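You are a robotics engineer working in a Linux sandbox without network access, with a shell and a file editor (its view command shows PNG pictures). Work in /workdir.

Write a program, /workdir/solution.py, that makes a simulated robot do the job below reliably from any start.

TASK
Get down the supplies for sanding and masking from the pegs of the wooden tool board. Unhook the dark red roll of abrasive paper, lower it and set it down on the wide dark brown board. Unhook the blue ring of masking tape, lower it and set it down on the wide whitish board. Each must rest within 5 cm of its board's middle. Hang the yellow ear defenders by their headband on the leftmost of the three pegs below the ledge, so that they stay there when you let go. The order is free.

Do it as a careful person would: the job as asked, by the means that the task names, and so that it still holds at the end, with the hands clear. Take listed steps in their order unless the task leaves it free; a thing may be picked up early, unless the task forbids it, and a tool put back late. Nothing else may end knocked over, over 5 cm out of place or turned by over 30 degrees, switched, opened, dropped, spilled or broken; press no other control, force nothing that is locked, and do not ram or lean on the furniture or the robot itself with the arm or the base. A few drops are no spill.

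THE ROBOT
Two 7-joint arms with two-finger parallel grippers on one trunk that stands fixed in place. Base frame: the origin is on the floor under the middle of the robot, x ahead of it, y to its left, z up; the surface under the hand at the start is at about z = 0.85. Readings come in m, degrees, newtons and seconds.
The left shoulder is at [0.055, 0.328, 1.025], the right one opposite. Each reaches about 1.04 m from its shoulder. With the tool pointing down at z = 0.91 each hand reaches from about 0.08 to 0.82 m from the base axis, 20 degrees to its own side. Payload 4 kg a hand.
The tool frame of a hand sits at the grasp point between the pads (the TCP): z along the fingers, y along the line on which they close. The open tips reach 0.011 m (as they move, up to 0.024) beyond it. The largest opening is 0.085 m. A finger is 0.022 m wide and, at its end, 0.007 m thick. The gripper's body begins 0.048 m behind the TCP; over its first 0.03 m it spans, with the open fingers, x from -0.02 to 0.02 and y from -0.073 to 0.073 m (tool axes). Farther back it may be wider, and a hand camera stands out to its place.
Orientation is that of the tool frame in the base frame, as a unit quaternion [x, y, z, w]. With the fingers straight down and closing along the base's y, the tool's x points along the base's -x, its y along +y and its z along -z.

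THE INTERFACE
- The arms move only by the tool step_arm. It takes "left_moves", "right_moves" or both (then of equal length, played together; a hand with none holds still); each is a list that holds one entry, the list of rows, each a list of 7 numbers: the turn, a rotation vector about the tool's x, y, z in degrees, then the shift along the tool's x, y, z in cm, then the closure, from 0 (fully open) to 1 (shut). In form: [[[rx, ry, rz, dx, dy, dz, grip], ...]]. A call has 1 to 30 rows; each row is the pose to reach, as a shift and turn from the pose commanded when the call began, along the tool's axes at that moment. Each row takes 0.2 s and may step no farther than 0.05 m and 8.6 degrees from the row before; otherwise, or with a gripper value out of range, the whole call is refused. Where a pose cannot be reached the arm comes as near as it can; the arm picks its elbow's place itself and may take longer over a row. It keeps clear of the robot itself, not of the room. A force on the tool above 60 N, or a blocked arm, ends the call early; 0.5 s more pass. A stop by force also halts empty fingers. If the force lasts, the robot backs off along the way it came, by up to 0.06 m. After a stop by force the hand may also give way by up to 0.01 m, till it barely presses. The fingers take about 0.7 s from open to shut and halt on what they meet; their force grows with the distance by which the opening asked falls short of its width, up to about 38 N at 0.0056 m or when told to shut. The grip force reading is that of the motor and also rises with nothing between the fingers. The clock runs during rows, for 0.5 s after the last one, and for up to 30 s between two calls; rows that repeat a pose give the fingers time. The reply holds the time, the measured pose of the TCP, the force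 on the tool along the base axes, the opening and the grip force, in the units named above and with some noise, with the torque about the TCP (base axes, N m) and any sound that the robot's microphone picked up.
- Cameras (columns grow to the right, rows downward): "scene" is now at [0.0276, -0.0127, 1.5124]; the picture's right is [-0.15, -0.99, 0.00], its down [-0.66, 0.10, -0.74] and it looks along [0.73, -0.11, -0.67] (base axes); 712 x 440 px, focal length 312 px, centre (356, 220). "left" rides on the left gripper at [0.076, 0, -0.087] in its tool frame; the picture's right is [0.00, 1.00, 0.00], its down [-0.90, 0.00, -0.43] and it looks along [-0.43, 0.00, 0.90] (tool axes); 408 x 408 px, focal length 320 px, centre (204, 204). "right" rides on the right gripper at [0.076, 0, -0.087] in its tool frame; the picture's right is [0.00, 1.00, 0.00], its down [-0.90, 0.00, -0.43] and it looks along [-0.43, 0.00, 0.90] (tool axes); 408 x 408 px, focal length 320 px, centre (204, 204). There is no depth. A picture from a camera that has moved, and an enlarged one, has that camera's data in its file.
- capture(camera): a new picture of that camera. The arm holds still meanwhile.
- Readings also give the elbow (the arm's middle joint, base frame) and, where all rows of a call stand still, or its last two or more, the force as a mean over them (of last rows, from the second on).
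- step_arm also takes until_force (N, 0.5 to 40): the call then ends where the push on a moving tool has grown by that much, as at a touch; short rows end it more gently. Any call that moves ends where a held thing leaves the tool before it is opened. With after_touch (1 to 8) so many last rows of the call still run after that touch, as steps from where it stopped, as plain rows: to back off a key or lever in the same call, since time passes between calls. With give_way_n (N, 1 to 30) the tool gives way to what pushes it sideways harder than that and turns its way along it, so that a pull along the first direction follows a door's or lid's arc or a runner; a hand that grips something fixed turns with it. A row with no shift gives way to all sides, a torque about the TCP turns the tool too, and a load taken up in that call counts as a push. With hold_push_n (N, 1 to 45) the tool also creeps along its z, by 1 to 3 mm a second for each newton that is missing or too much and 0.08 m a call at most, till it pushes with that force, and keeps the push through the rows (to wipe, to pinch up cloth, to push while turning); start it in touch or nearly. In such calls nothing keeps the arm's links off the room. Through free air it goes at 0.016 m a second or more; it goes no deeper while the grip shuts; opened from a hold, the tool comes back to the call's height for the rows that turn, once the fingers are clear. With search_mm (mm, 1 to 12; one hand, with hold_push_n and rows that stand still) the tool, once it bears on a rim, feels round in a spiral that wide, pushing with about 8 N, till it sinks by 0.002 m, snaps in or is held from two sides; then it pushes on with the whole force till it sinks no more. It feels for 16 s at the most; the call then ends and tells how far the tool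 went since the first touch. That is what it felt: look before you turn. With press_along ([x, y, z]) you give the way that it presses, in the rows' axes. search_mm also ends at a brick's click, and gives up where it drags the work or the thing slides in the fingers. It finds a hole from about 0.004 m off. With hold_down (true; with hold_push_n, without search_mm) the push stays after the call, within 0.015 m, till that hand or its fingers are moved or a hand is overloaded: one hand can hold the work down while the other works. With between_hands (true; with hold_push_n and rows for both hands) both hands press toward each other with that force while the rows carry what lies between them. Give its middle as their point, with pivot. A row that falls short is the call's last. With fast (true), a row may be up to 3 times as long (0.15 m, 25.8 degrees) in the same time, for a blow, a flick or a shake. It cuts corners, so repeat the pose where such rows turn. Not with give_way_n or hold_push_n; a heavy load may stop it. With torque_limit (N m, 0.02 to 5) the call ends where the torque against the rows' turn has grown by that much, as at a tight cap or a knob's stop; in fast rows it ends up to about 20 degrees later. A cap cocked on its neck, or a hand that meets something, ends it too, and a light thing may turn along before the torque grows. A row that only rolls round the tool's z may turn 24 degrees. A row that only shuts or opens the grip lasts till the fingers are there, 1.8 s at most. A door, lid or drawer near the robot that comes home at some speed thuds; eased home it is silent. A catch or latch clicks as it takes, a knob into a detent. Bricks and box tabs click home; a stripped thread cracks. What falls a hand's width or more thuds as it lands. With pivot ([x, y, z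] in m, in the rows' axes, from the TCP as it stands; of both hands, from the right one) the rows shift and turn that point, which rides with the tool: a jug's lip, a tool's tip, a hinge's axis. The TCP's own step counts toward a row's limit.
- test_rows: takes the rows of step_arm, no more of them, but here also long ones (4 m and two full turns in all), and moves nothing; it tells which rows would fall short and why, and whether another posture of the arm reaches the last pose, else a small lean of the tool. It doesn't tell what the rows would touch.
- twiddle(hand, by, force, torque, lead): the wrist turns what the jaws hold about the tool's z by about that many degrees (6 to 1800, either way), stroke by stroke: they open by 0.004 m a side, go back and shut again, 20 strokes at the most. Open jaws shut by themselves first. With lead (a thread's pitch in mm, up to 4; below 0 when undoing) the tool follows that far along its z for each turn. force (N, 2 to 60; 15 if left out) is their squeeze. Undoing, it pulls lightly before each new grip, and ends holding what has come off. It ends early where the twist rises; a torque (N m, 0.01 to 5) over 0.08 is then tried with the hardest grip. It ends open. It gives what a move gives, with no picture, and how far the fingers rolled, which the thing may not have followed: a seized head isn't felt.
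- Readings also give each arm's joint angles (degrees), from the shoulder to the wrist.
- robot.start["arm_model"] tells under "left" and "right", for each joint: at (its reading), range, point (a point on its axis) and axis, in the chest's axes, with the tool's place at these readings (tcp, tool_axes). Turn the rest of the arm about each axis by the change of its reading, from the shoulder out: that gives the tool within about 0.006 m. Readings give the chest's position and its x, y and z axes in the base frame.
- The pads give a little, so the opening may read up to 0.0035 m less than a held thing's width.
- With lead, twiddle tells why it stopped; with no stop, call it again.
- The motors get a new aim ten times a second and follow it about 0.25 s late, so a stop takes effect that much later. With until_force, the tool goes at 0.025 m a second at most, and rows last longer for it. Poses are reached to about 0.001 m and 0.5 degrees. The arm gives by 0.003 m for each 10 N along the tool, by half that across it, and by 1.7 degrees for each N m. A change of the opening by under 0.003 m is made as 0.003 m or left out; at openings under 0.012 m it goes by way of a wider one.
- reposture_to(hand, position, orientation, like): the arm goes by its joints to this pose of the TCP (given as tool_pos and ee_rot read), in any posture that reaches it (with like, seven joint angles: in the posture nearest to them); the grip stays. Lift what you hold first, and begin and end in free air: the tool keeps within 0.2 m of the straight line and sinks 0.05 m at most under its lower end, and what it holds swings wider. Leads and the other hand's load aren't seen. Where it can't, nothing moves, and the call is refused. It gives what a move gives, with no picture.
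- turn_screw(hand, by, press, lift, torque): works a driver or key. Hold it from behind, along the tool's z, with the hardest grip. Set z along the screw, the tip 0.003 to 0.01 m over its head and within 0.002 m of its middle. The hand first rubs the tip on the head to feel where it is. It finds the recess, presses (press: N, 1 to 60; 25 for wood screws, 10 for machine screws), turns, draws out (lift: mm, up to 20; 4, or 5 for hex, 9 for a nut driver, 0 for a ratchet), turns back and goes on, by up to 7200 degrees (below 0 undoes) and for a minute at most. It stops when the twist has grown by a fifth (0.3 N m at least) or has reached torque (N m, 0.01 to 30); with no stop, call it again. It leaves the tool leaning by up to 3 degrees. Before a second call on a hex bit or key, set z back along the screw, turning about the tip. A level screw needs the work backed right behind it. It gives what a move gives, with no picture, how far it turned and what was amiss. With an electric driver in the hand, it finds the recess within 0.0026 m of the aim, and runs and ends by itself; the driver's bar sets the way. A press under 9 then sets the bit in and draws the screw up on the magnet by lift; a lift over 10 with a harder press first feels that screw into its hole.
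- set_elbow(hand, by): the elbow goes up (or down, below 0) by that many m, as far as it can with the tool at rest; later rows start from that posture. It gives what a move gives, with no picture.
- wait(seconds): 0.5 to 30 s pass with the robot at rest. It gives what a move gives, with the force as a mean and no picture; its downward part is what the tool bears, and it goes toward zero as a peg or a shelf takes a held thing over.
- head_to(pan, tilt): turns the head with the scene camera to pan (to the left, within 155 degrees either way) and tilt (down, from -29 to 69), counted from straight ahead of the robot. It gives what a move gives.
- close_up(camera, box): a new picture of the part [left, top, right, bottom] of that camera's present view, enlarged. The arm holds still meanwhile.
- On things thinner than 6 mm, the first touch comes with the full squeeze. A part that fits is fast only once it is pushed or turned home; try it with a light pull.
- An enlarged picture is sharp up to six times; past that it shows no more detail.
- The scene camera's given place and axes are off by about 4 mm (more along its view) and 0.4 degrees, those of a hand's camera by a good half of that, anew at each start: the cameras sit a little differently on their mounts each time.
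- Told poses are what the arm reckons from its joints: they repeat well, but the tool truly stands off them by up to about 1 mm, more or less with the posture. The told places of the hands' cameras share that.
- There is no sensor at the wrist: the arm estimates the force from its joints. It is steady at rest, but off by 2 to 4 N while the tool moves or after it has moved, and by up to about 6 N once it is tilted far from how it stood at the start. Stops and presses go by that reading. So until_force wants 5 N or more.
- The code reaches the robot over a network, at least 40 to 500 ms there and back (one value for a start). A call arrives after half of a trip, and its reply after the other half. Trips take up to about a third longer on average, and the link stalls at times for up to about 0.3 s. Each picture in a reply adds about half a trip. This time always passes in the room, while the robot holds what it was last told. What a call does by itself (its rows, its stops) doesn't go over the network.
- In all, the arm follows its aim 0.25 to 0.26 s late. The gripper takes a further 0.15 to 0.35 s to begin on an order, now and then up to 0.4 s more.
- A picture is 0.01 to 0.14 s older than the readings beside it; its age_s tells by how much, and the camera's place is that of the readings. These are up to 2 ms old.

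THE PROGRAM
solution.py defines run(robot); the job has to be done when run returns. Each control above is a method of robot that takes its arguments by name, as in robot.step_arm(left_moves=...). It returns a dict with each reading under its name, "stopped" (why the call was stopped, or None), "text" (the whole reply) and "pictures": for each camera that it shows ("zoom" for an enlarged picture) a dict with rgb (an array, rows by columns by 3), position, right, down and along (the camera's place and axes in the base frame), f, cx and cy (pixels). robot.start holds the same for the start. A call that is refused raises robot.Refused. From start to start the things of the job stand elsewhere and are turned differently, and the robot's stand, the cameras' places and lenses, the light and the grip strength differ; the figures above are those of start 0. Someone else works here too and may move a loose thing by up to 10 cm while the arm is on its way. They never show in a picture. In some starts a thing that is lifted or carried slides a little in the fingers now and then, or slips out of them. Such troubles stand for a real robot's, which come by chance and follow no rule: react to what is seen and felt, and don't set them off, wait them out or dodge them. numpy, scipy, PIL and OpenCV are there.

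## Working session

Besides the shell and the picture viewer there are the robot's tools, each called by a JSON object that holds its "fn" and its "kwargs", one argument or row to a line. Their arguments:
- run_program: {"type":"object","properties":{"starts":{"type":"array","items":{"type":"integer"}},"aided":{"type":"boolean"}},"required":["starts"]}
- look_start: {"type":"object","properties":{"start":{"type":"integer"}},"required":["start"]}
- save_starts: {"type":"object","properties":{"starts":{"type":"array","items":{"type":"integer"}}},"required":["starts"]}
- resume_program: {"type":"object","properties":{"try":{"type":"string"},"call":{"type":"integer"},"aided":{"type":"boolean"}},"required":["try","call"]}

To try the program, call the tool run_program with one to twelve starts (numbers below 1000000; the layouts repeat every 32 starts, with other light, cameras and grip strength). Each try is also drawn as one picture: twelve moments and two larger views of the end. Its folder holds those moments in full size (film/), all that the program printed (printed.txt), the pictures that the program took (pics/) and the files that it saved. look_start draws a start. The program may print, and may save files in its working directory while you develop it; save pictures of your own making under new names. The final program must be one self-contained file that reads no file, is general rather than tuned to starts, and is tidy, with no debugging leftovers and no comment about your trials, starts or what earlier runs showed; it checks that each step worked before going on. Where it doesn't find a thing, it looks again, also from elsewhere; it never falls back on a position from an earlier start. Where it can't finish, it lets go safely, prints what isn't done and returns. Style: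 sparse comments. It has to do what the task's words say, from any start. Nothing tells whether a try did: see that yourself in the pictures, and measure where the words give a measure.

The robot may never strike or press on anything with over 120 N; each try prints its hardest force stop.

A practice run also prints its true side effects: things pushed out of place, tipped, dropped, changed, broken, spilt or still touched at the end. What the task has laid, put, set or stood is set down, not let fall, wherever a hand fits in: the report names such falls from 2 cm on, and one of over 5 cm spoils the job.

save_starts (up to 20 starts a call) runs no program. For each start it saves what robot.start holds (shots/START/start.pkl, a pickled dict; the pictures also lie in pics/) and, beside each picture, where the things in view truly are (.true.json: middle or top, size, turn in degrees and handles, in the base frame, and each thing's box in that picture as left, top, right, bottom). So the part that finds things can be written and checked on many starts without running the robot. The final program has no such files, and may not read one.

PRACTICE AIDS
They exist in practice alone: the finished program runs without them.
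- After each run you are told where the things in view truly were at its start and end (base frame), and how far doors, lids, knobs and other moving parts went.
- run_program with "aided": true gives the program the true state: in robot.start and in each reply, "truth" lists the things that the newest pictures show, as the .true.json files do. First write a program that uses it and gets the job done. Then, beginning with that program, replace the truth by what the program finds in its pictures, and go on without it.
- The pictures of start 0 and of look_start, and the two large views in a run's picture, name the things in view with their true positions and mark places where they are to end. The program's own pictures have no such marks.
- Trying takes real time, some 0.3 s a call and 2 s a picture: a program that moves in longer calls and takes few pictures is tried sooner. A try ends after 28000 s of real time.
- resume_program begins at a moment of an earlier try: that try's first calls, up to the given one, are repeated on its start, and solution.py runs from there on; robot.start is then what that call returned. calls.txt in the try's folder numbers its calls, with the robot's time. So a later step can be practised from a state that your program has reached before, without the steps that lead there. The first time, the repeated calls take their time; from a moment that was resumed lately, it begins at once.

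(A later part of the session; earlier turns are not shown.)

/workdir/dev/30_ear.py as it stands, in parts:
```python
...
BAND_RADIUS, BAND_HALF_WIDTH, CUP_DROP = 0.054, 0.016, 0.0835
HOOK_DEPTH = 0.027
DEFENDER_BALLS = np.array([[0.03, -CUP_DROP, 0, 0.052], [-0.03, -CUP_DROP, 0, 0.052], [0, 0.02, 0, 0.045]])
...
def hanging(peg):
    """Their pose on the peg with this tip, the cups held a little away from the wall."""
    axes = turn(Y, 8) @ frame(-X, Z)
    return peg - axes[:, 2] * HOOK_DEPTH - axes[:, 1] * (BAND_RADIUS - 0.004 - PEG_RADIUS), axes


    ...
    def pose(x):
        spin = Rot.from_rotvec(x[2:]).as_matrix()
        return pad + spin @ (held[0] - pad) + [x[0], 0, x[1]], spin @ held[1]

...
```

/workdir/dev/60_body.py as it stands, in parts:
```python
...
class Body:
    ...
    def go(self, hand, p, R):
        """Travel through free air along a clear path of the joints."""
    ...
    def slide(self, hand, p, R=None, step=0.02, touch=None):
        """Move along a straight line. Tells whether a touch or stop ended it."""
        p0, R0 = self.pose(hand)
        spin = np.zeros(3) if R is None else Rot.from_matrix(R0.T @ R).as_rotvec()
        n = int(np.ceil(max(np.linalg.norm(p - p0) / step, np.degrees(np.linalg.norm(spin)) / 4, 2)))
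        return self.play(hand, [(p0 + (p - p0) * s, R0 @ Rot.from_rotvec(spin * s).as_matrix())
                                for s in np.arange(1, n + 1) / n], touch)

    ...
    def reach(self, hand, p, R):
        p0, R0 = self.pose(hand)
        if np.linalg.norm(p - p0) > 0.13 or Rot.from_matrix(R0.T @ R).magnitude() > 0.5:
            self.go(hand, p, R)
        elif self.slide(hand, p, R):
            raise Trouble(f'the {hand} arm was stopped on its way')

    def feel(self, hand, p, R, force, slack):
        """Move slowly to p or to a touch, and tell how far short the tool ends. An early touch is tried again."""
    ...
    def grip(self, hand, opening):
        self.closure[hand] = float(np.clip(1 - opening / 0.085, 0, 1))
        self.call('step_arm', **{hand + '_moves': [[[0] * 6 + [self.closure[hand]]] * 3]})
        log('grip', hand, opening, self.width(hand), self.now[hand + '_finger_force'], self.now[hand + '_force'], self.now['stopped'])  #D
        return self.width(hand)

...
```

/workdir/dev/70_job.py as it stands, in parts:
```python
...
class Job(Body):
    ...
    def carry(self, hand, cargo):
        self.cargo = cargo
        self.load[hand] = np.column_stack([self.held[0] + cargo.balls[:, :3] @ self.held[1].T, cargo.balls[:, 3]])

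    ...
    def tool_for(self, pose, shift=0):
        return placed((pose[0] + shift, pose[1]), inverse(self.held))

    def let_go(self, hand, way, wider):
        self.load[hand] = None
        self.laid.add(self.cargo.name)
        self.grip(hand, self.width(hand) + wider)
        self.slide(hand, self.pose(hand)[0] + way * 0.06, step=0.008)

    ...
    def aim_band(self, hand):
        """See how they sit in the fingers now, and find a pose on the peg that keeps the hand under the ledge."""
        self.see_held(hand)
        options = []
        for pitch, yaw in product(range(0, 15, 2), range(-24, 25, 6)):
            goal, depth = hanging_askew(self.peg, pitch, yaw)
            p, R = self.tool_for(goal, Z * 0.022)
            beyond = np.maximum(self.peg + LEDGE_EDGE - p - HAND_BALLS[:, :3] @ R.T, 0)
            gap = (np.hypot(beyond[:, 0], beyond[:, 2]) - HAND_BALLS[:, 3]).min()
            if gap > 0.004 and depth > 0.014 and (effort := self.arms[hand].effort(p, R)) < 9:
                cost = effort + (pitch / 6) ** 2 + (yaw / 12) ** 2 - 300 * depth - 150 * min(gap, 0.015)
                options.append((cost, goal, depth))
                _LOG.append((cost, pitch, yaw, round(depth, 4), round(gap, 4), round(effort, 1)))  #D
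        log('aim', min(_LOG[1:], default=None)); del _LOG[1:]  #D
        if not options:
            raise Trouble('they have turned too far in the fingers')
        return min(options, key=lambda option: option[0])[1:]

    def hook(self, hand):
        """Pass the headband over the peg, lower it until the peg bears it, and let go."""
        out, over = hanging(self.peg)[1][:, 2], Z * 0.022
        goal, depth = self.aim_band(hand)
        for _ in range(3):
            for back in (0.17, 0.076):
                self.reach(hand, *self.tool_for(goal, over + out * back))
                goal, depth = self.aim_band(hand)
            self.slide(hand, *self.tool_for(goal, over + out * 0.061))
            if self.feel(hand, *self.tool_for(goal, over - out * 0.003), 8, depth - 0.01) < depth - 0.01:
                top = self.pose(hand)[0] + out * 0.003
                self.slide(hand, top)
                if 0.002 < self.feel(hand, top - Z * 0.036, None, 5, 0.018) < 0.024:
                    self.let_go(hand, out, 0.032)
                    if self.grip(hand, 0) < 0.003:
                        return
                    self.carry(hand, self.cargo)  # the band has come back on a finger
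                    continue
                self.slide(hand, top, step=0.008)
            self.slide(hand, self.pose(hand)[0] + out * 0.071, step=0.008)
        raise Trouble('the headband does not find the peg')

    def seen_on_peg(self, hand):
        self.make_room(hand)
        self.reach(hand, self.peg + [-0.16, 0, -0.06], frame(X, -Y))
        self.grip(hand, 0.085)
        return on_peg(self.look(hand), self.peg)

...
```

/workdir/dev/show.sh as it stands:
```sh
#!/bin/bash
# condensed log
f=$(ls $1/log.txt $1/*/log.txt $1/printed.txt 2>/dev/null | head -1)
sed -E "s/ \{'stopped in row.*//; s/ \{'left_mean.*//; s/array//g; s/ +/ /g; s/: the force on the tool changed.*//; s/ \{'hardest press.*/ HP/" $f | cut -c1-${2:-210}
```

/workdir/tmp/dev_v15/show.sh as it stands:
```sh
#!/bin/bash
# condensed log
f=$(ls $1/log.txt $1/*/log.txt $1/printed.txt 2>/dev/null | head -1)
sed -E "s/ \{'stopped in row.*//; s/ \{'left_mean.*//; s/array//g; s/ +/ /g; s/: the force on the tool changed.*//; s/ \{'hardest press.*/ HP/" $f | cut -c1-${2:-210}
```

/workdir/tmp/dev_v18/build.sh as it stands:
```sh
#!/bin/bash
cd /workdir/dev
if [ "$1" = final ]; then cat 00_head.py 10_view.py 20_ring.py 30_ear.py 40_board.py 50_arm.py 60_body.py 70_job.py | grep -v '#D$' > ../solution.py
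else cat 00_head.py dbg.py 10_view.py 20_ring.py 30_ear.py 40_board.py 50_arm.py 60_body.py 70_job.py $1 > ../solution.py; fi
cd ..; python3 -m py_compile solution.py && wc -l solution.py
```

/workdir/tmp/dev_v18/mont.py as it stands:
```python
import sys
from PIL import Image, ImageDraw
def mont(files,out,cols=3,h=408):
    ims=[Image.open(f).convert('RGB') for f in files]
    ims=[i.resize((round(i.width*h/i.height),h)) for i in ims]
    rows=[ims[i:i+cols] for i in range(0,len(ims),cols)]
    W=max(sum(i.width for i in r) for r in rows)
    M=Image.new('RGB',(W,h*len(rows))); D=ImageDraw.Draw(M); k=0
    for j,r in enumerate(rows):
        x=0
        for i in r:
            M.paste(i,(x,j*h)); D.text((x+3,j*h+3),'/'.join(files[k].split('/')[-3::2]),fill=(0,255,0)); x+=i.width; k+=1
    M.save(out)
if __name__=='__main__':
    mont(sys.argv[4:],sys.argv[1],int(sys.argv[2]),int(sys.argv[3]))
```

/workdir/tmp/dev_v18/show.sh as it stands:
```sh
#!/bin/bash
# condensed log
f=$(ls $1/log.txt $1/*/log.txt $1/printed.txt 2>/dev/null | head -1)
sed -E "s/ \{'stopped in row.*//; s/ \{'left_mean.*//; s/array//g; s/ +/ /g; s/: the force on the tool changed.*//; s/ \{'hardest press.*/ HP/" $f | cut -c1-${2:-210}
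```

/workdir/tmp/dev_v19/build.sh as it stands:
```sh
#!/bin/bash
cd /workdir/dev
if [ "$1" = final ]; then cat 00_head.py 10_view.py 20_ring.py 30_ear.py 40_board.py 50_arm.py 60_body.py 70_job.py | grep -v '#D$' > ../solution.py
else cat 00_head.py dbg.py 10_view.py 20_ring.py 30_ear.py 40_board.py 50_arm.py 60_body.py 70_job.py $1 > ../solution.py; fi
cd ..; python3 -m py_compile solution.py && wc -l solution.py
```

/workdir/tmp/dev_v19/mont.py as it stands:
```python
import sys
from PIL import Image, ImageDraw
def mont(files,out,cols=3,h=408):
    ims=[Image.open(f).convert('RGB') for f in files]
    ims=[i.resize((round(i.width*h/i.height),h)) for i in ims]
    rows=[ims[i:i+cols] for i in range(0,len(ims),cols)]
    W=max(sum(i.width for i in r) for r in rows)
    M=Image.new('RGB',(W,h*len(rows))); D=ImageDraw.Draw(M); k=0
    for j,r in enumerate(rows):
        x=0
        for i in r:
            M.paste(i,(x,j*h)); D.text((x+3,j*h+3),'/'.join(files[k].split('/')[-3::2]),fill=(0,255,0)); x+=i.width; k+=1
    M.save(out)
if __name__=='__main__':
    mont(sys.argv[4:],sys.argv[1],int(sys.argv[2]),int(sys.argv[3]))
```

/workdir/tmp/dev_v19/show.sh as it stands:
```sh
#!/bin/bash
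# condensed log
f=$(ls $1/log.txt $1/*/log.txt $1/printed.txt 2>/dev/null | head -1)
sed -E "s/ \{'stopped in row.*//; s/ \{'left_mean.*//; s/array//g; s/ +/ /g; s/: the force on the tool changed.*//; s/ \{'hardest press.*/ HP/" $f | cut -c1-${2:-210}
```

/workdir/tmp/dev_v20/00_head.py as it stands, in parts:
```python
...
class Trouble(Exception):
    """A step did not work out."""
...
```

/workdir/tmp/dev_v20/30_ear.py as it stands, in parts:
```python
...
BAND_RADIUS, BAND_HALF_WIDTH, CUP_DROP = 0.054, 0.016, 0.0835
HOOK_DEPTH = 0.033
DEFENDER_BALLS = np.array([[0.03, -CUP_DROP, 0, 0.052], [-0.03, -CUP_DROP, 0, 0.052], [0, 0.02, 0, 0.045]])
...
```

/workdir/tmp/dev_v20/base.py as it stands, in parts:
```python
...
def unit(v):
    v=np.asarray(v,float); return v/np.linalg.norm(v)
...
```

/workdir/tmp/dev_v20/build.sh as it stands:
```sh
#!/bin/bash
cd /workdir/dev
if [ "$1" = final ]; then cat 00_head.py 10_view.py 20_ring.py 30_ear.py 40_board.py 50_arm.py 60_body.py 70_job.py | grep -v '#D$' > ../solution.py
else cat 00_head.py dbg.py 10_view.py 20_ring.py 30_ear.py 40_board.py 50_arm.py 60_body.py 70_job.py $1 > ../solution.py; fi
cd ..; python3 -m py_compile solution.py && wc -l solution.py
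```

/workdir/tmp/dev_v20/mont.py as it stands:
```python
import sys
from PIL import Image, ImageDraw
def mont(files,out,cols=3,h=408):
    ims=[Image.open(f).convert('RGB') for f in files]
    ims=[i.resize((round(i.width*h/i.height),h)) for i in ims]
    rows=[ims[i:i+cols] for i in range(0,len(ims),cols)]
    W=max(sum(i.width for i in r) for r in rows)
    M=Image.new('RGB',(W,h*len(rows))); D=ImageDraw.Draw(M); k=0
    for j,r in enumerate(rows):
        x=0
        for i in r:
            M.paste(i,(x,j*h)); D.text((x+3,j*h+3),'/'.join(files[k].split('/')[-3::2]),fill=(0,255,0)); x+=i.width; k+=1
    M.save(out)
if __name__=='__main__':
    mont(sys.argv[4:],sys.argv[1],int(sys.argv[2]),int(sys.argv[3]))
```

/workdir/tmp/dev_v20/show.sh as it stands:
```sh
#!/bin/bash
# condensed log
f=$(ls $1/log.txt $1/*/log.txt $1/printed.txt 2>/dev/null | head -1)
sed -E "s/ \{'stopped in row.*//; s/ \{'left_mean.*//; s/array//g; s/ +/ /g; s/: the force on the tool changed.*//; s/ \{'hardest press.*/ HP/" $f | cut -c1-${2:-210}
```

View /workdir/tmp/m.png

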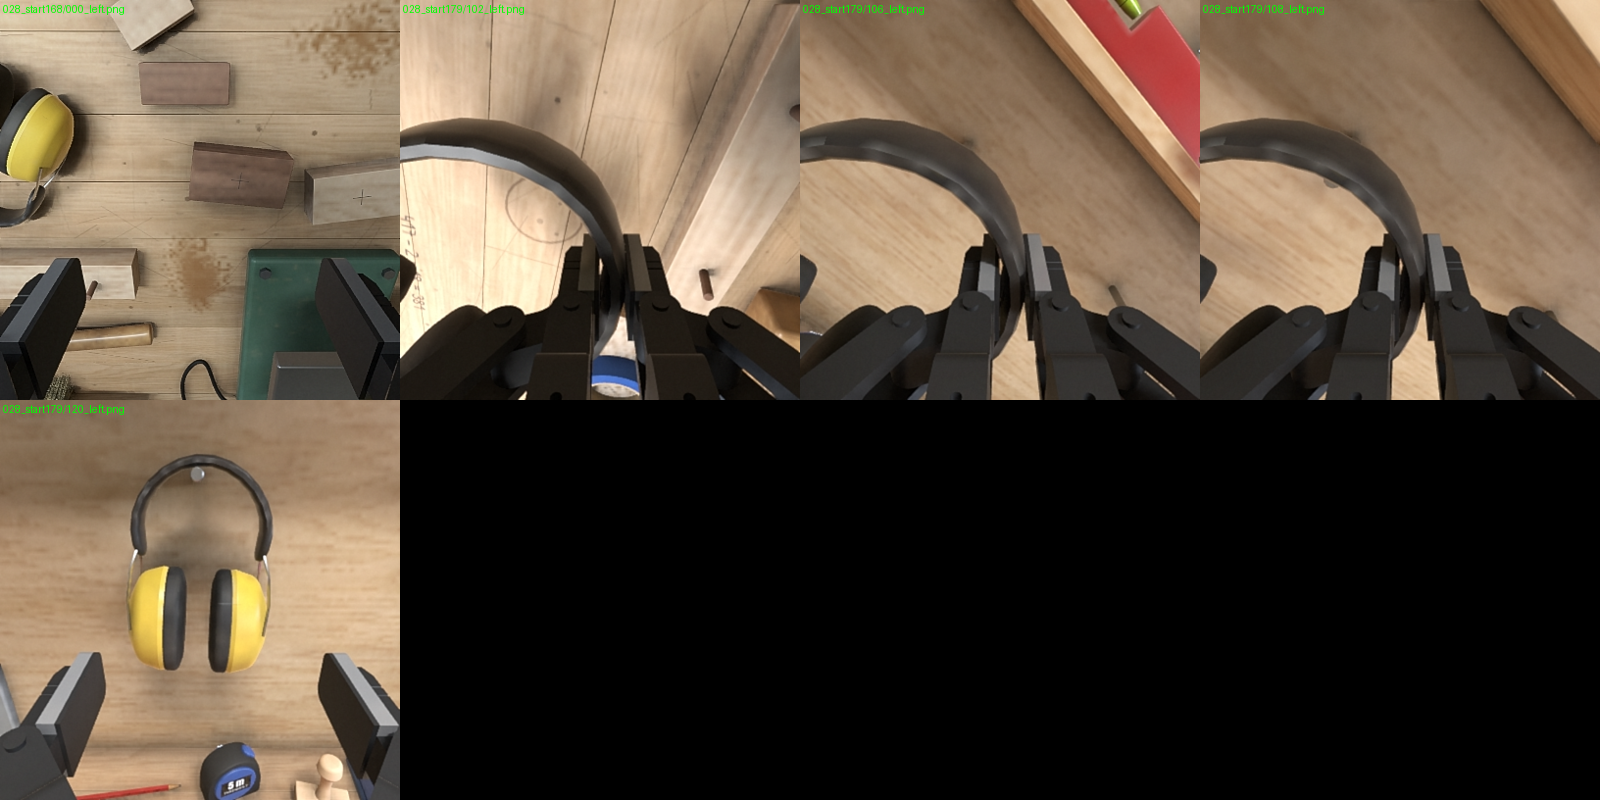

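```bash
cd /workdir && dev/build.sh; python3 dev/mont.py tmp/m.png 4 400 $(ls runs/028_start168/pics/*right.png | tail -4)
```

```text
1427 solution.py
```

{"fn": "run_program", "kwargs": {
  "starts": [168,169,179]
}}

```text
start 168: the program ran to its end; ended at 211 s after 101 calls; force stops 0; side effects: none; picture: runs/029_start168/film.png
truly, at the start (base frame, m): abrasive roll middle [0.92, -0.25, 1.207], turned -78.0 degrees; walnut board middle [0.461, -0.42, 0.861], turned 8.0 degrees; masking tape middle [0.922, 0.0, 1.194], turned -103.0 degrees; ash board middle [0.55, -0.17, 0.86], turned -96.0 degrees; ear defenders middle [0.403, 0.115, 0.891], turned -122.0 degrees; left peg top [0.96, 0.0, 1.229], turned -90.0 degrees; walnut offcut middle [0.33, 0.32, 0.862], turned -90.0 degrees; walnut block middle [0.43, 0.38, 0.867], turned -96.0 degrees; drill guard middle [0.602, 0.502, 1.189], turned to 0.0 degrees (shut 0.0, open 100.0); ash offcut middle [0.265, 0.29, 0.862], turned -60.0 degrees; drill chuck middle [0.65, 0.5, 1.192], turned to 0.0 degrees (shut 0.0, open 360.0); ash block middle [0.45, 0.52, 0.867], turned -82.0 degrees; left dowel middle [0.57, 0.2, 0.898], slid to 0.0 (shut 0.0, open 0.014); dowelled rail middle [0.57, 0.13, 0.87], turned -90.0 degrees; drill feed lever middle [0.674, 0.422, 1.376], turned to -0.0 degrees (shut 0.0, open 100.0); felt polishing block middle [0.7, -0.32, 0.871], turned -57.0 degrees
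truly, at the end (base frame, m): abrasive roll middle [0.466, -0.419, 0.89], turned 174.0 degrees; walnut board middle [0.461, -0.42, 0.861], turned 8.0 degrees; masking tape middle [0.551, -0.173, 0.882], turned -82.0 degrees; ash board middle [0.55, -0.17, 0.86], turned -96.0 degrees; ear defenders middle [0.938, -0.001, 1.144], turned -78.0 degrees; left peg top [0.96, 0.0, 1.229], turned -90.0 degrees; drill guard middle [0.602, 0.502, 1.189], turned to 0.0 degrees (shut 0.0, open 100.0); walnut offcut middle [0.33, 0.32, 0.862], turned -90.0 degrees; ash offcut middle [0.265, 0.29, 0.862], turned -60.0 degrees; walnut block middle [0.43, 0.38, 0.867], turned -96.0 degrees; ash block middle [0.45, 0.52, 0.867], turned -82.0 degrees; drill chuck middle [0.65, 0.5, 1.192], turned to 0.0 degrees (shut 0.0, open 360.0); drill feed lever middle [0.674, 0.422, 1.376], turned to -0.0 degrees (shut 0.0, open 100.0)
truly, parts that move: drill guard turns from 0 (shut) to 100 (open) degrees: 0 at the start, 0 to 0 on the way, 0 at the end; drill chuck turns from 0 (shut) to 360 (open) degrees: 0 at the start, 0 to 0 on the way, 0 at the end; left dowel slides from 0 (shut) to 14 (open) mm: 0 at the start, 0 to 0 on the way, 0 at the end; drill feed lever turns from 0 (shut) to 100 (open) degrees: -0 at the start, -0 to -0 on the way, -0 at the end; middle bench drawer slides from 0 (shut) to 360 (open) mm: 0 at the start, 0 to 0 on the way, 0 at the end; left bench drawer slides from 0 (shut) to 360 (open) mm: 0 at the start, 0 to 0 on the way, 0 at the end; right dowel slides from 0 (shut) to 14 (open) mm: 0 at the start, 0 to 0 on the way, 0 at the end
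All done.

start 169: the program ran to its end; ended at 203 s after 100 calls; force stops 0; side effects: none; picture: runs/029_start169/film.png
truly, at the start (base frame, m): abrasive roll middle [0.92, 0.0, 1.207], turned -78.0 degrees; walnut board middle [0.459, -0.192, 0.861], turned 77.0 degrees; masking tape middle [0.922, 0.25, 1.194], turned -103.0 degrees; ash board middle [0.507, 0.106, 0.86], turned -80.0 degrees; ear defenders middle [0.307, 0.265, 0.891], turned -19.0 degrees; left peg top [0.96, 0.25, 1.229], turned -90.0 degrees; right dowel middle [0.57, 0.31, 0.898], slid to 0.0 (shut 0.0, open 0.014); oak rail middle [0.52, -0.45, 0.865], turned -97.0 degrees; left dowel middle [0.57, 0.45, 0.898], slid to 0.0 (shut 0.0, open 0.014); dowelled rail middle [0.57, 0.38, 0.87], turned -90.0 degrees; ash offcut middle [0.265, 0.54, 0.862], turned -60.0 degrees; walnut offcut middle [0.33, 0.57, 0.862], turned -90.0 degrees; glue brush middle [0.62, -0.43, 0.857], turned -90.0 degrees; walnut block middle [0.43, 0.63, 0.867], turned -96.0 degrees; wooden mallet middle [0.7, 0.36, 0.88], turned -87.0 degrees; glue pot middle [0.7, -0.39, 0.873], turned -90.0 degrees
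truly, at the end (base frame, m): abrasive roll middle [0.461, -0.191, 0.89], turned -114.0 degrees; walnut board middle [0.459, -0.192, 0.861], turned 77.0 degrees; masking tape middle [0.508, 0.103, 0.882], turned -78.0 degrees; ash board middle [0.507, 0.106, 0.86], turned -80.0 degrees; ear defenders middle [0.939, 0.251, 1.143], turned -88.0 degrees; left peg top [0.96, 0.25, 1.229], turned -90.0 degrees; ash offcut middle [0.265, 0.54, 0.862], turned -60.0 degrees; walnut offcut middle [0.33, 0.57, 0.862], turned -90.0 degrees; walnut block middle [0.43, 0.63, 0.867], turned -96.0 degrees; oak rail middle [0.52, -0.45, 0.865], turned -97.0 degrees; dowelled rail middle [0.57, 0.38, 0.87], turned -90.0 degrees; wood shaving middle [0.49, -0.65, 0.852], turned -128.0 degrees
truly, parts that move: right dowel slides from 0 (shut) to 14 (open) mm: 0 at the start, 0 to 0 on the way, 0 at the end; left dowel slides from 0 (shut) to 14 (open) mm: 0 at the start, 0 to 0 on the way, 0 at the end; middle bench drawer slides from 0 (shut) to 360 (open) mm: 0 at the start, 0 to 0 on the way, 0 at the end; left bench drawer slides from 0 (shut) to 360 (open) mm: 0 at the start, 0 to 0 on the way, 0 at the end; drill feed lever turns from 0 (shut) to 100 (open) degrees: -0 at the start, -0 to -0 on the way, -0 at the end
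All done.

start 179: the program ran to its end; ended at 207 s after 101 calls; force stops 0; side effects: none; picture: runs/029_start179/film.png
truly, at the start (base frame, m): abrasive roll middle [0.92, -0.05, 1.207], turned -78.0 degrees; walnut board middle [0.386, -0.255, 0.861], turned 23.0 degrees; masking tape middle [0.922, 0.2, 1.194], turned -103.0 degrees; ash board middle [0.55, 0.03, 0.86], turned -96.0 degrees; ear defenders middle [0.323, 0.303, 0.891], turned -36.0 degrees; left peg top [0.96, 0.2, 1.229], turned -90.0 degrees; left dowel middle [0.57, 0.4, 0.898], slid to 0.0 (shut 0.0, open 0.014); right dowel middle [0.57, 0.26, 0.898], slid to 0.0 (shut 0.0, open 0.014); dowelled rail middle [0.57, 0.33, 0.87], turned -90.0 degrees; ash offcut middle [0.265, 0.49, 0.862], turned -60.0 degrees; walnut offcut middle [0.33, 0.52, 0.862], turned -90.0 degrees; oak rail middle [0.52, -0.5, 0.865], turned -97.0 degrees; walnut block middle [0.43, 0.58, 0.867], turned -96.0 degrees; glue brush middle [0.62, -0.48, 0.857], turned -90.0 degrees; wooden mallet middle [0.7, 0.31, 0.88], turned -87.0 degrees; glue pot middle [0.7, -0.44, 0.873], turned -90.0 degrees
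truly, at the end (base frame, m): abrasive roll middle [0.386, -0.254, 0.89], turned -169.0 degrees; walnut board middle [0.386, -0.255, 0.861], turned 23.0 degrees; masking tape middle [0.55, 0.029, 0.882], turned -92.0 degrees; ash board middle [0.55, 0.03, 0.86], turned -96.0 degrees; ear defenders middle [0.933, 0.198, 1.145], turned -91.0 degrees; left peg top [0.96, 0.2, 1.229], turned -90.0 degrees; ash offcut middle [0.265, 0.49, 0.862], turned -60.0 degrees; walnut offcut middle [0.33, 0.52, 0.862], turned -90.0 degrees; walnut block middle [0.43, 0.58, 0.867], turned -96.0 degrees; oak rail middle [0.52, -0.5, 0.865], turned -97.0 degrees; drill guard middle [0.602, 0.702, 1.189], turned to 0.0 degrees (shut 0.0, open 100.0); drill stop button middle [0.584, 0.684, 1.325], slid to -0.0 (shut 0.0, open 0.004); dowelled rail middle [0.57, 0.33, 0.87], turned -90.0 degrees
truly, parts that move: left dowel slides from 0 (shut) to 14 (open) mm: 0 at the start, 0 to 0 on the way, 0 at the end; right dowel slides from 0 (shut) to 14 (open) mm: 0 at the start, 0 to 0 on the way, 0 at the end; drill guard turns from 0 (shut) to 100 (open) degrees: 0 at the start, 0 to 0 on the way, 0 at the end; drill stop button slides from 0 (shut) to 4 (open) mm: -0 at the start, -0 to -0 on the way, -0 at the end; drill feed lever turns from 0 (shut) to 100 (open) degrees: -0 at the start, -0 to -0 on the way, -0 at the end; drill chuck turns from 0 (shut) to 360 (open) degrees: 0 at the start, 0 to 0 on the way, 0 at the end; middle bench drawer slides from 0 (shut) to 360 (open) mm: 0 at the start, 0 to 0 on the way, 0 at the end; left bench drawer slides from 0 (shut) to 360 (open) mm: 0 at the start, 0 to 0 on the way, 0 at the end
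All done.
```

View /workdir/tmp/m.png

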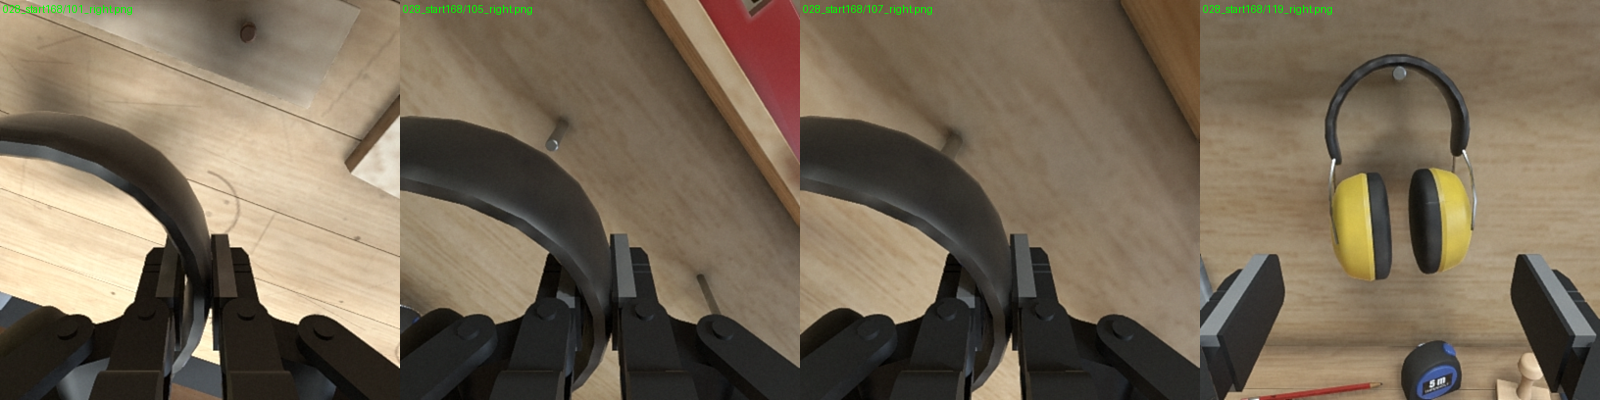

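```bash
cd /workdir && for r in runs/029*; do dev/show.sh $r 150 | tac | awk '/^on_peg/{n++} n==2{print} n==2&&/^aim/{exit}' | tac; done; cat > solution.py <<'E'
def run(robot):
    s = robot.start
    print({k: s[k] for k in ('t', 'right_tool_pos', 'right_force', 'right_gripper_width', 'stopped') if k in s})
E
```

```text
aim (-7.046827282730386, 4, 12, 0.027, 0.0178, 1.9)
play right 2 [ 0.8819 -0.0348 1.2521] at [ 0.8818 -0.0342 1.252 ] F [-2.3, -1.4, -4.5] w 0.0109 t 176.5 
play right 17 [ 0.9453 -0.0348 1.2432] at [ 0.9452 -0.0353 1.2432] F [-2.3, -1.0, -1.8] w 0.0109 t 180.5 
play right 2 [ 0.9422 -0.0353 1.2436] at [ 0.9425 -0.0356 1.2451] F [-0.7, -1.1, -2.4] w 0.0109 t 181.5 
play right 10 [ 0.9422 -0.0353 1.2076] at [ 0.9418 -0.0351 1.2248] F [-1.5, -1.3, 1.0] w 0.0109 t 183.7 stopped in row 8 (right hand)
grip right 0.0429 0.043 0.1 [-2.3, -2.0, 1.1] None
play right 8 [ 0.8824 -0.0351 1.2332] at [ 0.8832 -0.0357 1.233 ] F [-0.1, -0.6, 0.2] w 0.043 t 187.5 
grip right 0 0.0 27.4 [-1.2, -0.8, -0.2] None
go right [ 0.76 -0.0017 1.1675] q [ 35. 38. -8. 89. -53. -55. 43.] got [ 35. 38. -8. 89. -53. -56. 44.] t 195.9 None
grip right 0.085 0.0847 0.1 [-1.8, 0.6, 2.3] None
on_peg [0.0014 0.0002 0.0036] 0.97 5.847813118139666
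aim (-9.750710894523603, 0, 0, 0.027, 0.0176, 0.6)
play left 2 [0.8755 0.2827 1.2559] at [0.8751 0.284 1.2563] F [-2.5, 1.0, -0.4] w 0.0112 t 171.5 
play left 17 [0.9389 0.2827 1.247 ] at [0.9389 0.2824 1.2462] F [-3.3, -0.5, -1.5] w 0.0112 t 175.7 
play left 2 [0.9359 0.2824 1.2466] at [0.9358 0.2819 1.2468] F [-1.9, 1.5, -2.7] w 0.0112 t 176.7 
play left 10 [0.9359 0.2824 1.2106] at [0.9362 0.2824 1.2251] F [0.2, 0.4, 0.5] w 0.0112 t 179.1 stopped in row 9 (left hand)
grip left 0.0432 0.0436 0.1 [0.4, 0.4, 0.8] None
play left 8 [0.8768 0.2824 1.2336] at [0.8765 0.2824 1.2337] F [-0.9, -0.8, -0.9] w 0.0436 t 182.9 
grip left 0 0.0 25.0 [-1.1, -0.9, -1.1] None
go left [0.7627 0.2492 1.1726] q [ 12. 26. 0. 111. -16. -48. 11.] got [ 12. 26. 1. 111. -15. -48. 10.] t 187.7 None
grip left 0.085 0.0848 0.0 [-1.8, 0.3, 1.0] None
on_peg [0.0037 0.0045 0.0022] 0.97 5.511930694148421
aim (-9.56616791163034, 2, 0, 0.027, 0.0315, 0.7)
play left 2 [0.8689 0.1599 1.2477] at [0.8689 0.1607 1.2488] F [-4.8, 3.9, -3.3] w 0.0104 t 174.4 
play left 17 [0.9322 0.1599 1.2388] at [0.9324 0.1597 1.2387] F [-6.4, 3.0, -2.6] w 0.0104 t 178.4 
play left 2 [0.9294 0.1597 1.2391] at [0.929 0.1598 1.2385] F [-2.3, 2.7, -2.8] w 0.0104 t 179.5 
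play left 9 [0.9294 0.1597 1.2031] at [0.9294 0.1601 1.2205] F [-4.6, 4.9, -1.0] w 0.0104 t 181.7 stopped in row 8 (left hand)
grip left 0.0424 0.0429 0.0 [-4.7, 2.9, -0.8] None
play left 8 [0.8702 0.159 1.2284] at [0.8699 0.1592 1.2295] F [-4.8, 2.5, -0.9] w 0.0429 t 185.6 
grip left 0 0.0 26.8 [-3.9, 4.4, -2.0] None
go left [0.7677 0.1935 1.164 ] q [ 19. 29. 0. 107. -25. -49. 17.] got [ 19. 29. 1. 107. -25. -49. 17.] t 190.7 None
grip left 0.085 0.0853 0.1 [-4.2, 2.1, -0.5] None
on_peg [-0.0001 -0.0049 0.0038] 0.96 6.6097742867126925
```

{"fn": "resume_program", "kwargs": {
  "try": "028_start168",
  "call": 88
}}

```text
start 168: the program ran to its end; ended at 187 s after 0 calls; force stops 0; side effects: ear defenders is still touched; picture: runs/030_start168/film.png
truly, at the start (base frame, m): abrasive roll middle [0.92, -0.25, 1.207], turned -78.0 degrees; walnut board middle [0.461, -0.42, 0.861], turned 8.0 degrees; masking tape middle [0.922, 0.0, 1.194], turned -103.0 degrees; ash board middle [0.55, -0.17, 0.86], turned -96.0 degrees; ear defenders middle [0.403, 0.115, 0.891], turned -122.0 degrees; left peg top [0.96, 0.0, 1.229], turned -90.0 degrees; walnut offcut middle [0.33, 0.32, 0.862], turned -90.0 degrees; walnut block middle [0.43, 0.38, 0.867], turned -96.0 degrees; drill guard middle [0.602, 0.502, 1.189], turned to 0.0 degrees (shut 0.0, open 100.0); ash offcut middle [0.265, 0.29, 0.862], turned -60.0 degrees; drill chuck middle [0.65, 0.5, 1.192], turned to 0.0 degrees (shut 0.0, open 360.0); ash block middle [0.45, 0.52, 0.867], turned -82.0 degrees; left dowel middle [0.57, 0.2, 0.898], slid to 0.0 (shut 0.0, open 0.014); dowelled rail middle [0.57, 0.13, 0.87], turned -90.0 degrees; drill feed lever middle [0.674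, 0.422, 1.376], turned to -0.0 degrees (shut 0.0, open 100.0); felt polishing block middle [0.7, -0.32, 0.871], turned -57.0 degrees
truly, at the end (base frame, m): abrasive roll middle [0.463, -0.418, 0.89], turned 174.0 degrees; walnut board middle [0.461, -0.42, 0.861], turned 8.0 degrees; masking tape middle [0.551, -0.172, 0.882], turned -87.0 degrees; ash board middle [0.55, -0.17, 0.86], turned -96.0 degrees; ear defenders middle [0.927, -0.006, 1.165], turned -81.0 degrees; left peg top [0.96, 0.0, 1.229], turned -90.0 degrees; spirit level middle [0.948, 0.0, 1.386], turned -89.0 degrees; spring clamp middle [0.97, -0.336, 1.372], turned -90.0 degrees; drill guard middle [0.602, 0.502, 1.189], turned to 0.0 degrees (shut 0.0, open 100.0); walnut offcut middle [0.33, 0.32, 0.862], turned -90.0 degrees; ash offcut middle [0.265, 0.29, 0.862], turned -60.0 degrees; walnut block middle [0.43, 0.38, 0.867], turned -96.0 degrees; tape measure middle [0.94, -0.04, 0.883], turned -70.0 degrees; ash block middle [0.45, 0.52, 0.867], turned -82.0 degrees; hand brush middle [0.83, 0.1, 0.889], turned -90.0 degrees; drill chuck middle [0.65, 0.5, 1.192], turned to 0.0 degrees (shut 0.0, open 360.0)
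truly, parts that move: drill guard turns from 0 (shut) to 100 (open) degrees: 0 at the start, 0 to 0 on the way, 0 at the end; drill chuck turns from 0 (shut) to 360 (open) degrees: 0 at the start, 0 to 0 on the way, 0 at the end; left dowel slides from 0 (shut) to 14 (open) mm: 0 at the start, 0 to 0 on the way, 0 at the end; drill feed lever turns from 0 (shut) to 100 (open) degrees: -0 at the start, -0 to -0 on the way, -0 at the end; middle bench drawer slides from 0 (shut) to 360 (open) mm: 0 at the start, 0 to 0 on the way, 0 at the end; left bench drawer slides from 0 (shut) to 360 (open) mm: 0 at the start, 0 to 0 on the way, 0 at the end
{'t': 186.9, 'right_tool_pos': [0.944, -0.034, 1.2444], 'right_force': [-3.3, -0.6, -2.5], 'right_gripper_width': 0.0105, 'stopped': "stopped in row 16 (right hand): the force on the tool changed by as much as was asked; the commanded pose now lies on the row's line, as far along as the tool got"}
```

{"fn": "resume_program", "kwargs": {
  "try": "028_start168",
  "call": 90
}}

```text
start 168: the program ran to its end; ended at 190 s after 0 calls; force stops 0; side effects: ear defenders is still touched; picture: runs/031_start168/film.png
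truly, at the start (base frame, m): abrasive roll middle [0.92, -0.25, 1.207], turned -78.0 degrees; walnut board middle [0.461, -0.42, 0.861], turned 8.0 degrees; masking tape middle [0.922, 0.0, 1.194], turned -103.0 degrees; ash board middle [0.55, -0.17, 0.86], turned -96.0 degrees; ear defenders middle [0.403, 0.115, 0.891], turned -122.0 degrees; left peg top [0.96, 0.0, 1.229], turned -90.0 degrees; walnut offcut middle [0.33, 0.32, 0.862], turned -90.0 degrees; walnut block middle [0.43, 0.38, 0.867], turned -96.0 degrees; drill guard middle [0.602, 0.502, 1.189], turned to 0.0 degrees (shut 0.0, open 100.0); ash offcut middle [0.265, 0.29, 0.862], turned -60.0 degrees; drill chuck middle [0.65, 0.5, 1.192], turned to 0.0 degrees (shut 0.0, open 360.0); ash block middle [0.45, 0.52, 0.867], turned -82.0 degrees; left dowel middle [0.57, 0.2, 0.898], slid to 0.0 (shut 0.0, open 0.014); dowelled rail middle [0.57, 0.13, 0.87], turned -90.0 degrees; drill feed lever middle [0.674, 0.422, 1.376], turned to -0.0 degrees (shut 0.0, open 100.0); felt polishing block middle [0.7, -0.32, 0.871], turned -57.0 degrees
truly, at the end (base frame, m): abrasive roll middle [0.463, -0.418, 0.89], turned 174.0 degrees; walnut board middle [0.461, -0.42, 0.861], turned 8.0 degrees; masking tape middle [0.551, -0.172, 0.882], turned -87.0 degrees; ash board middle [0.55, -0.17, 0.86], turned -96.0 degrees; ear defenders middle [0.923, -0.004, 1.145], turned -81.0 degrees; left peg top [0.96, 0.0, 1.229], turned -90.0 degrees; spirit level middle [0.948, 0.0, 1.386], turned -89.0 degrees; drill guard middle [0.602, 0.502, 1.189], turned to 0.0 degrees (shut 0.0, open 100.0); spring clamp middle [0.97, -0.336, 1.372], turned -90.0 degrees; tape measure middle [0.94, -0.04, 0.883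], turned -70.0 degrees; walnut offcut middle [0.33, 0.32, 0.862], turned -90.0 degrees; hand brush middle [0.83, 0.1, 0.889], turned -90.0 degrees; ash offcut middle [0.265, 0.29, 0.862], turned -60.0 degrees; walnut block middle [0.43, 0.38, 0.867], turned -96.0 degrees; ash block middle [0.45, 0.52, 0.867], turned -82.0 degrees; drill chuck middle [0.65, 0.5, 1.192], turned to 0.0 degrees (shut 0.0, open 360.0)
truly, parts that move: drill guard turns from 0 (shut) to 100 (open) degrees: 0 at the start, 0 to 0 on the way, 0 at the end; drill chuck turns from 0 (shut) to 360 (open) degrees: 0 at the start, 0 to 0 on the way, 0 at the end; left dowel slides from 0 (shut) to 14 (open) mm: 0 at the start, 0 to 0 on the way, 0 at the end; drill feed lever turns from 0 (shut) to 100 (open) degrees: -0 at the start, -0 to -0 on the way, -0 at the end
{'t': 190.2, 'right_tool_pos': [0.94, -0.0329, 1.224], 'right_force': [-0.8, 0.5, -0.6], 'right_gripper_width': 0.0105, 'stopped': "stopped in row 9 (right hand): the force on the tool changed by as much as was asked; the commanded pose now lies on the row's line, as far along as the tool got"}
```

{"fn": "resume_program", "kwargs": {
  "try": "028_start168",
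  "call": 91
}}

```text
start 168: the program ran to its end; ended at 192 s after 0 calls; force stops 0; side effects: none; picture: runs/032_start168/film.png
truly, at the start (base frame, m): abrasive roll middle [0.92, -0.25, 1.207], turned -78.0 degrees; walnut board middle [0.461, -0.42, 0.861], turned 8.0 degrees; masking tape middle [0.922, 0.0, 1.194], turned -103.0 degrees; ash board middle [0.55, -0.17, 0.86], turned -96.0 degrees; ear defenders middle [0.403, 0.115, 0.891], turned -122.0 degrees; left peg top [0.96, 0.0, 1.229], turned -90.0 degrees; walnut offcut middle [0.33, 0.32, 0.862], turned -90.0 degrees; walnut block middle [0.43, 0.38, 0.867], turned -96.0 degrees; drill guard middle [0.602, 0.502, 1.189], turned to 0.0 degrees (shut 0.0, open 100.0); ash offcut middle [0.265, 0.29, 0.862], turned -60.0 degrees; drill chuck middle [0.65, 0.5, 1.192], turned to 0.0 degrees (shut 0.0, open 360.0); ash block middle [0.45, 0.52, 0.867], turned -82.0 degrees; left dowel middle [0.57, 0.2, 0.898], slid to 0.0 (shut 0.0, open 0.014); dowelled rail middle [0.57, 0.13, 0.87], turned -90.0 degrees; drill feed lever middle [0.674, 0.422, 1.376], turned to -0.0 degrees (shut 0.0, open 100.0); felt polishing block middle [0.7, -0.32, 0.871], turned -57.0 degrees
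truly, at the end (base frame, m): abrasive roll middle [0.463, -0.418, 0.89], turned 174.0 degrees; walnut board middle [0.461, -0.42, 0.861], turned 8.0 degrees; masking tape middle [0.551, -0.172, 0.882], turned -87.0 degrees; ash board middle [0.55, -0.17, 0.86], turned -96.0 degrees; ear defenders middle [0.923, -0.003, 1.145], turned -81.0 degrees; left peg top [0.96, 0.0, 1.229], turned -90.0 degrees; spirit level middle [0.948, 0.0, 1.386], turned -89.0 degrees; drill guard middle [0.602, 0.502, 1.189], turned to 0.0 degrees (shut 0.0, open 100.0); spring clamp middle [0.97, -0.336, 1.372], turned -90.0 degrees; tape measure middle [0.94, -0.04, 0.883], turned -70.0 degrees; walnut offcut middle [0.33, 0.32, 0.862], turned -90.0 degrees; hand brush middle [0.83, 0.1, 0.889], turned -90.0 degrees; ash offcut middle [0.265, 0.29, 0.862], turned -60.0 degrees; walnut block middle [0.43, 0.38, 0.867], turned -96.0 degrees; ash block middle [0.45, 0.52, 0.867], turned -82.0 degrees; drill chuck middle [0.65, 0.5, 1.192], turned to 0.0 degrees (shut 0.0, open 360.0)
truly, parts that move: drill guard turns from 0 (shut) to 100 (open) degrees: 0 at the start, 0 to 0 on the way, 0 at the end; drill chuck turns from 0 (shut) to 360 (open) degrees: 0 at the start, 0 to 0 on the way, 0 at the end; left dowel slides from 0 (shut) to 14 (open) mm: 0 at the start, 0 to 0 on the way, 0 at the end; drill feed lever turns from 0 (shut) to 100 (open) degrees: -0 at the start, -0 to -0 on the way, -0 at the end
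{'t': 192.0, 'right_tool_pos': [0.9407, -0.0332, 1.2242], 'right_force': [-0.5, 1.3, 1.1], 'right_gripper_width': 0.0423, 'stopped': None}
```

```bash
cd /workdir && cp -r dev tmp/dev_v21 && python3 - <<'E'
def sub(p,a,b):
    s=open(p).read(); assert s.count(a)==1,(p,a,s.count(a)); open(p,'w').write(s.replace(a,b))
sub('dev/30_ear.py',"HOOK_DEPTH = 0.027","HOOK_DEPTH = 0.03")
p='dev/70_job.py'; s=open(p).read()
a=s.index("    def hook(self, hand):"); b=s.index("    def seen_on_peg")
s=s[:a]+'''    def hook(self, hand):
        """Pass the headband over the peg, lower it until the peg bears it, and let go."""
        goal, depth = self.aim_band(hand)
        side = Y * np.sign(self.tool_for(goal)[0][1] - self.peg[1])
        out, up = hanging(self.peg)[1][:, 2], unit(Z + side / 2)  # the slant keeps the fingers' links off the peg
        for _ in range(3):
            for back in (0.173, 0.079):
                self.reach(hand, *self.tool_for(goal, up * 0.022 + out * back))
                goal, depth = self.aim_band(hand)
            self.slide(hand, *self.tool_for(goal, up * 0.022 + out * 0.064))
            if self.feel(hand, *self.tool_for(goal, up * 0.022 - out * 0.002), 8, 0.006) < depth - 0.012:
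                top = self.pose(hand)[0] + out * 0.002
                self.slide(hand, top)
                if 0.002 < self.feel(hand, top - up * 0.037, None, 5, 0.019) < 0.026:
                    self.let_go(hand, out, 0.032)
                    if self.grip(hand, 0) < 0.003:
                        return
                    self.carry(hand, self.cargo)  # the band has come back on a finger
                    continue
                self.slide(hand, top, step=0.008)
            self.slide(hand, self.pose(hand)[0] + out * 0.074, step=0.008)
        raise Trouble('the headband does not find the peg')

'''+s[b:]
s=s.replace("depth > 0.014 and","depth > 0.016 and")
open(p,'w').write(s)
E
dev/build.sh
```

```text
1428 solution.py
```

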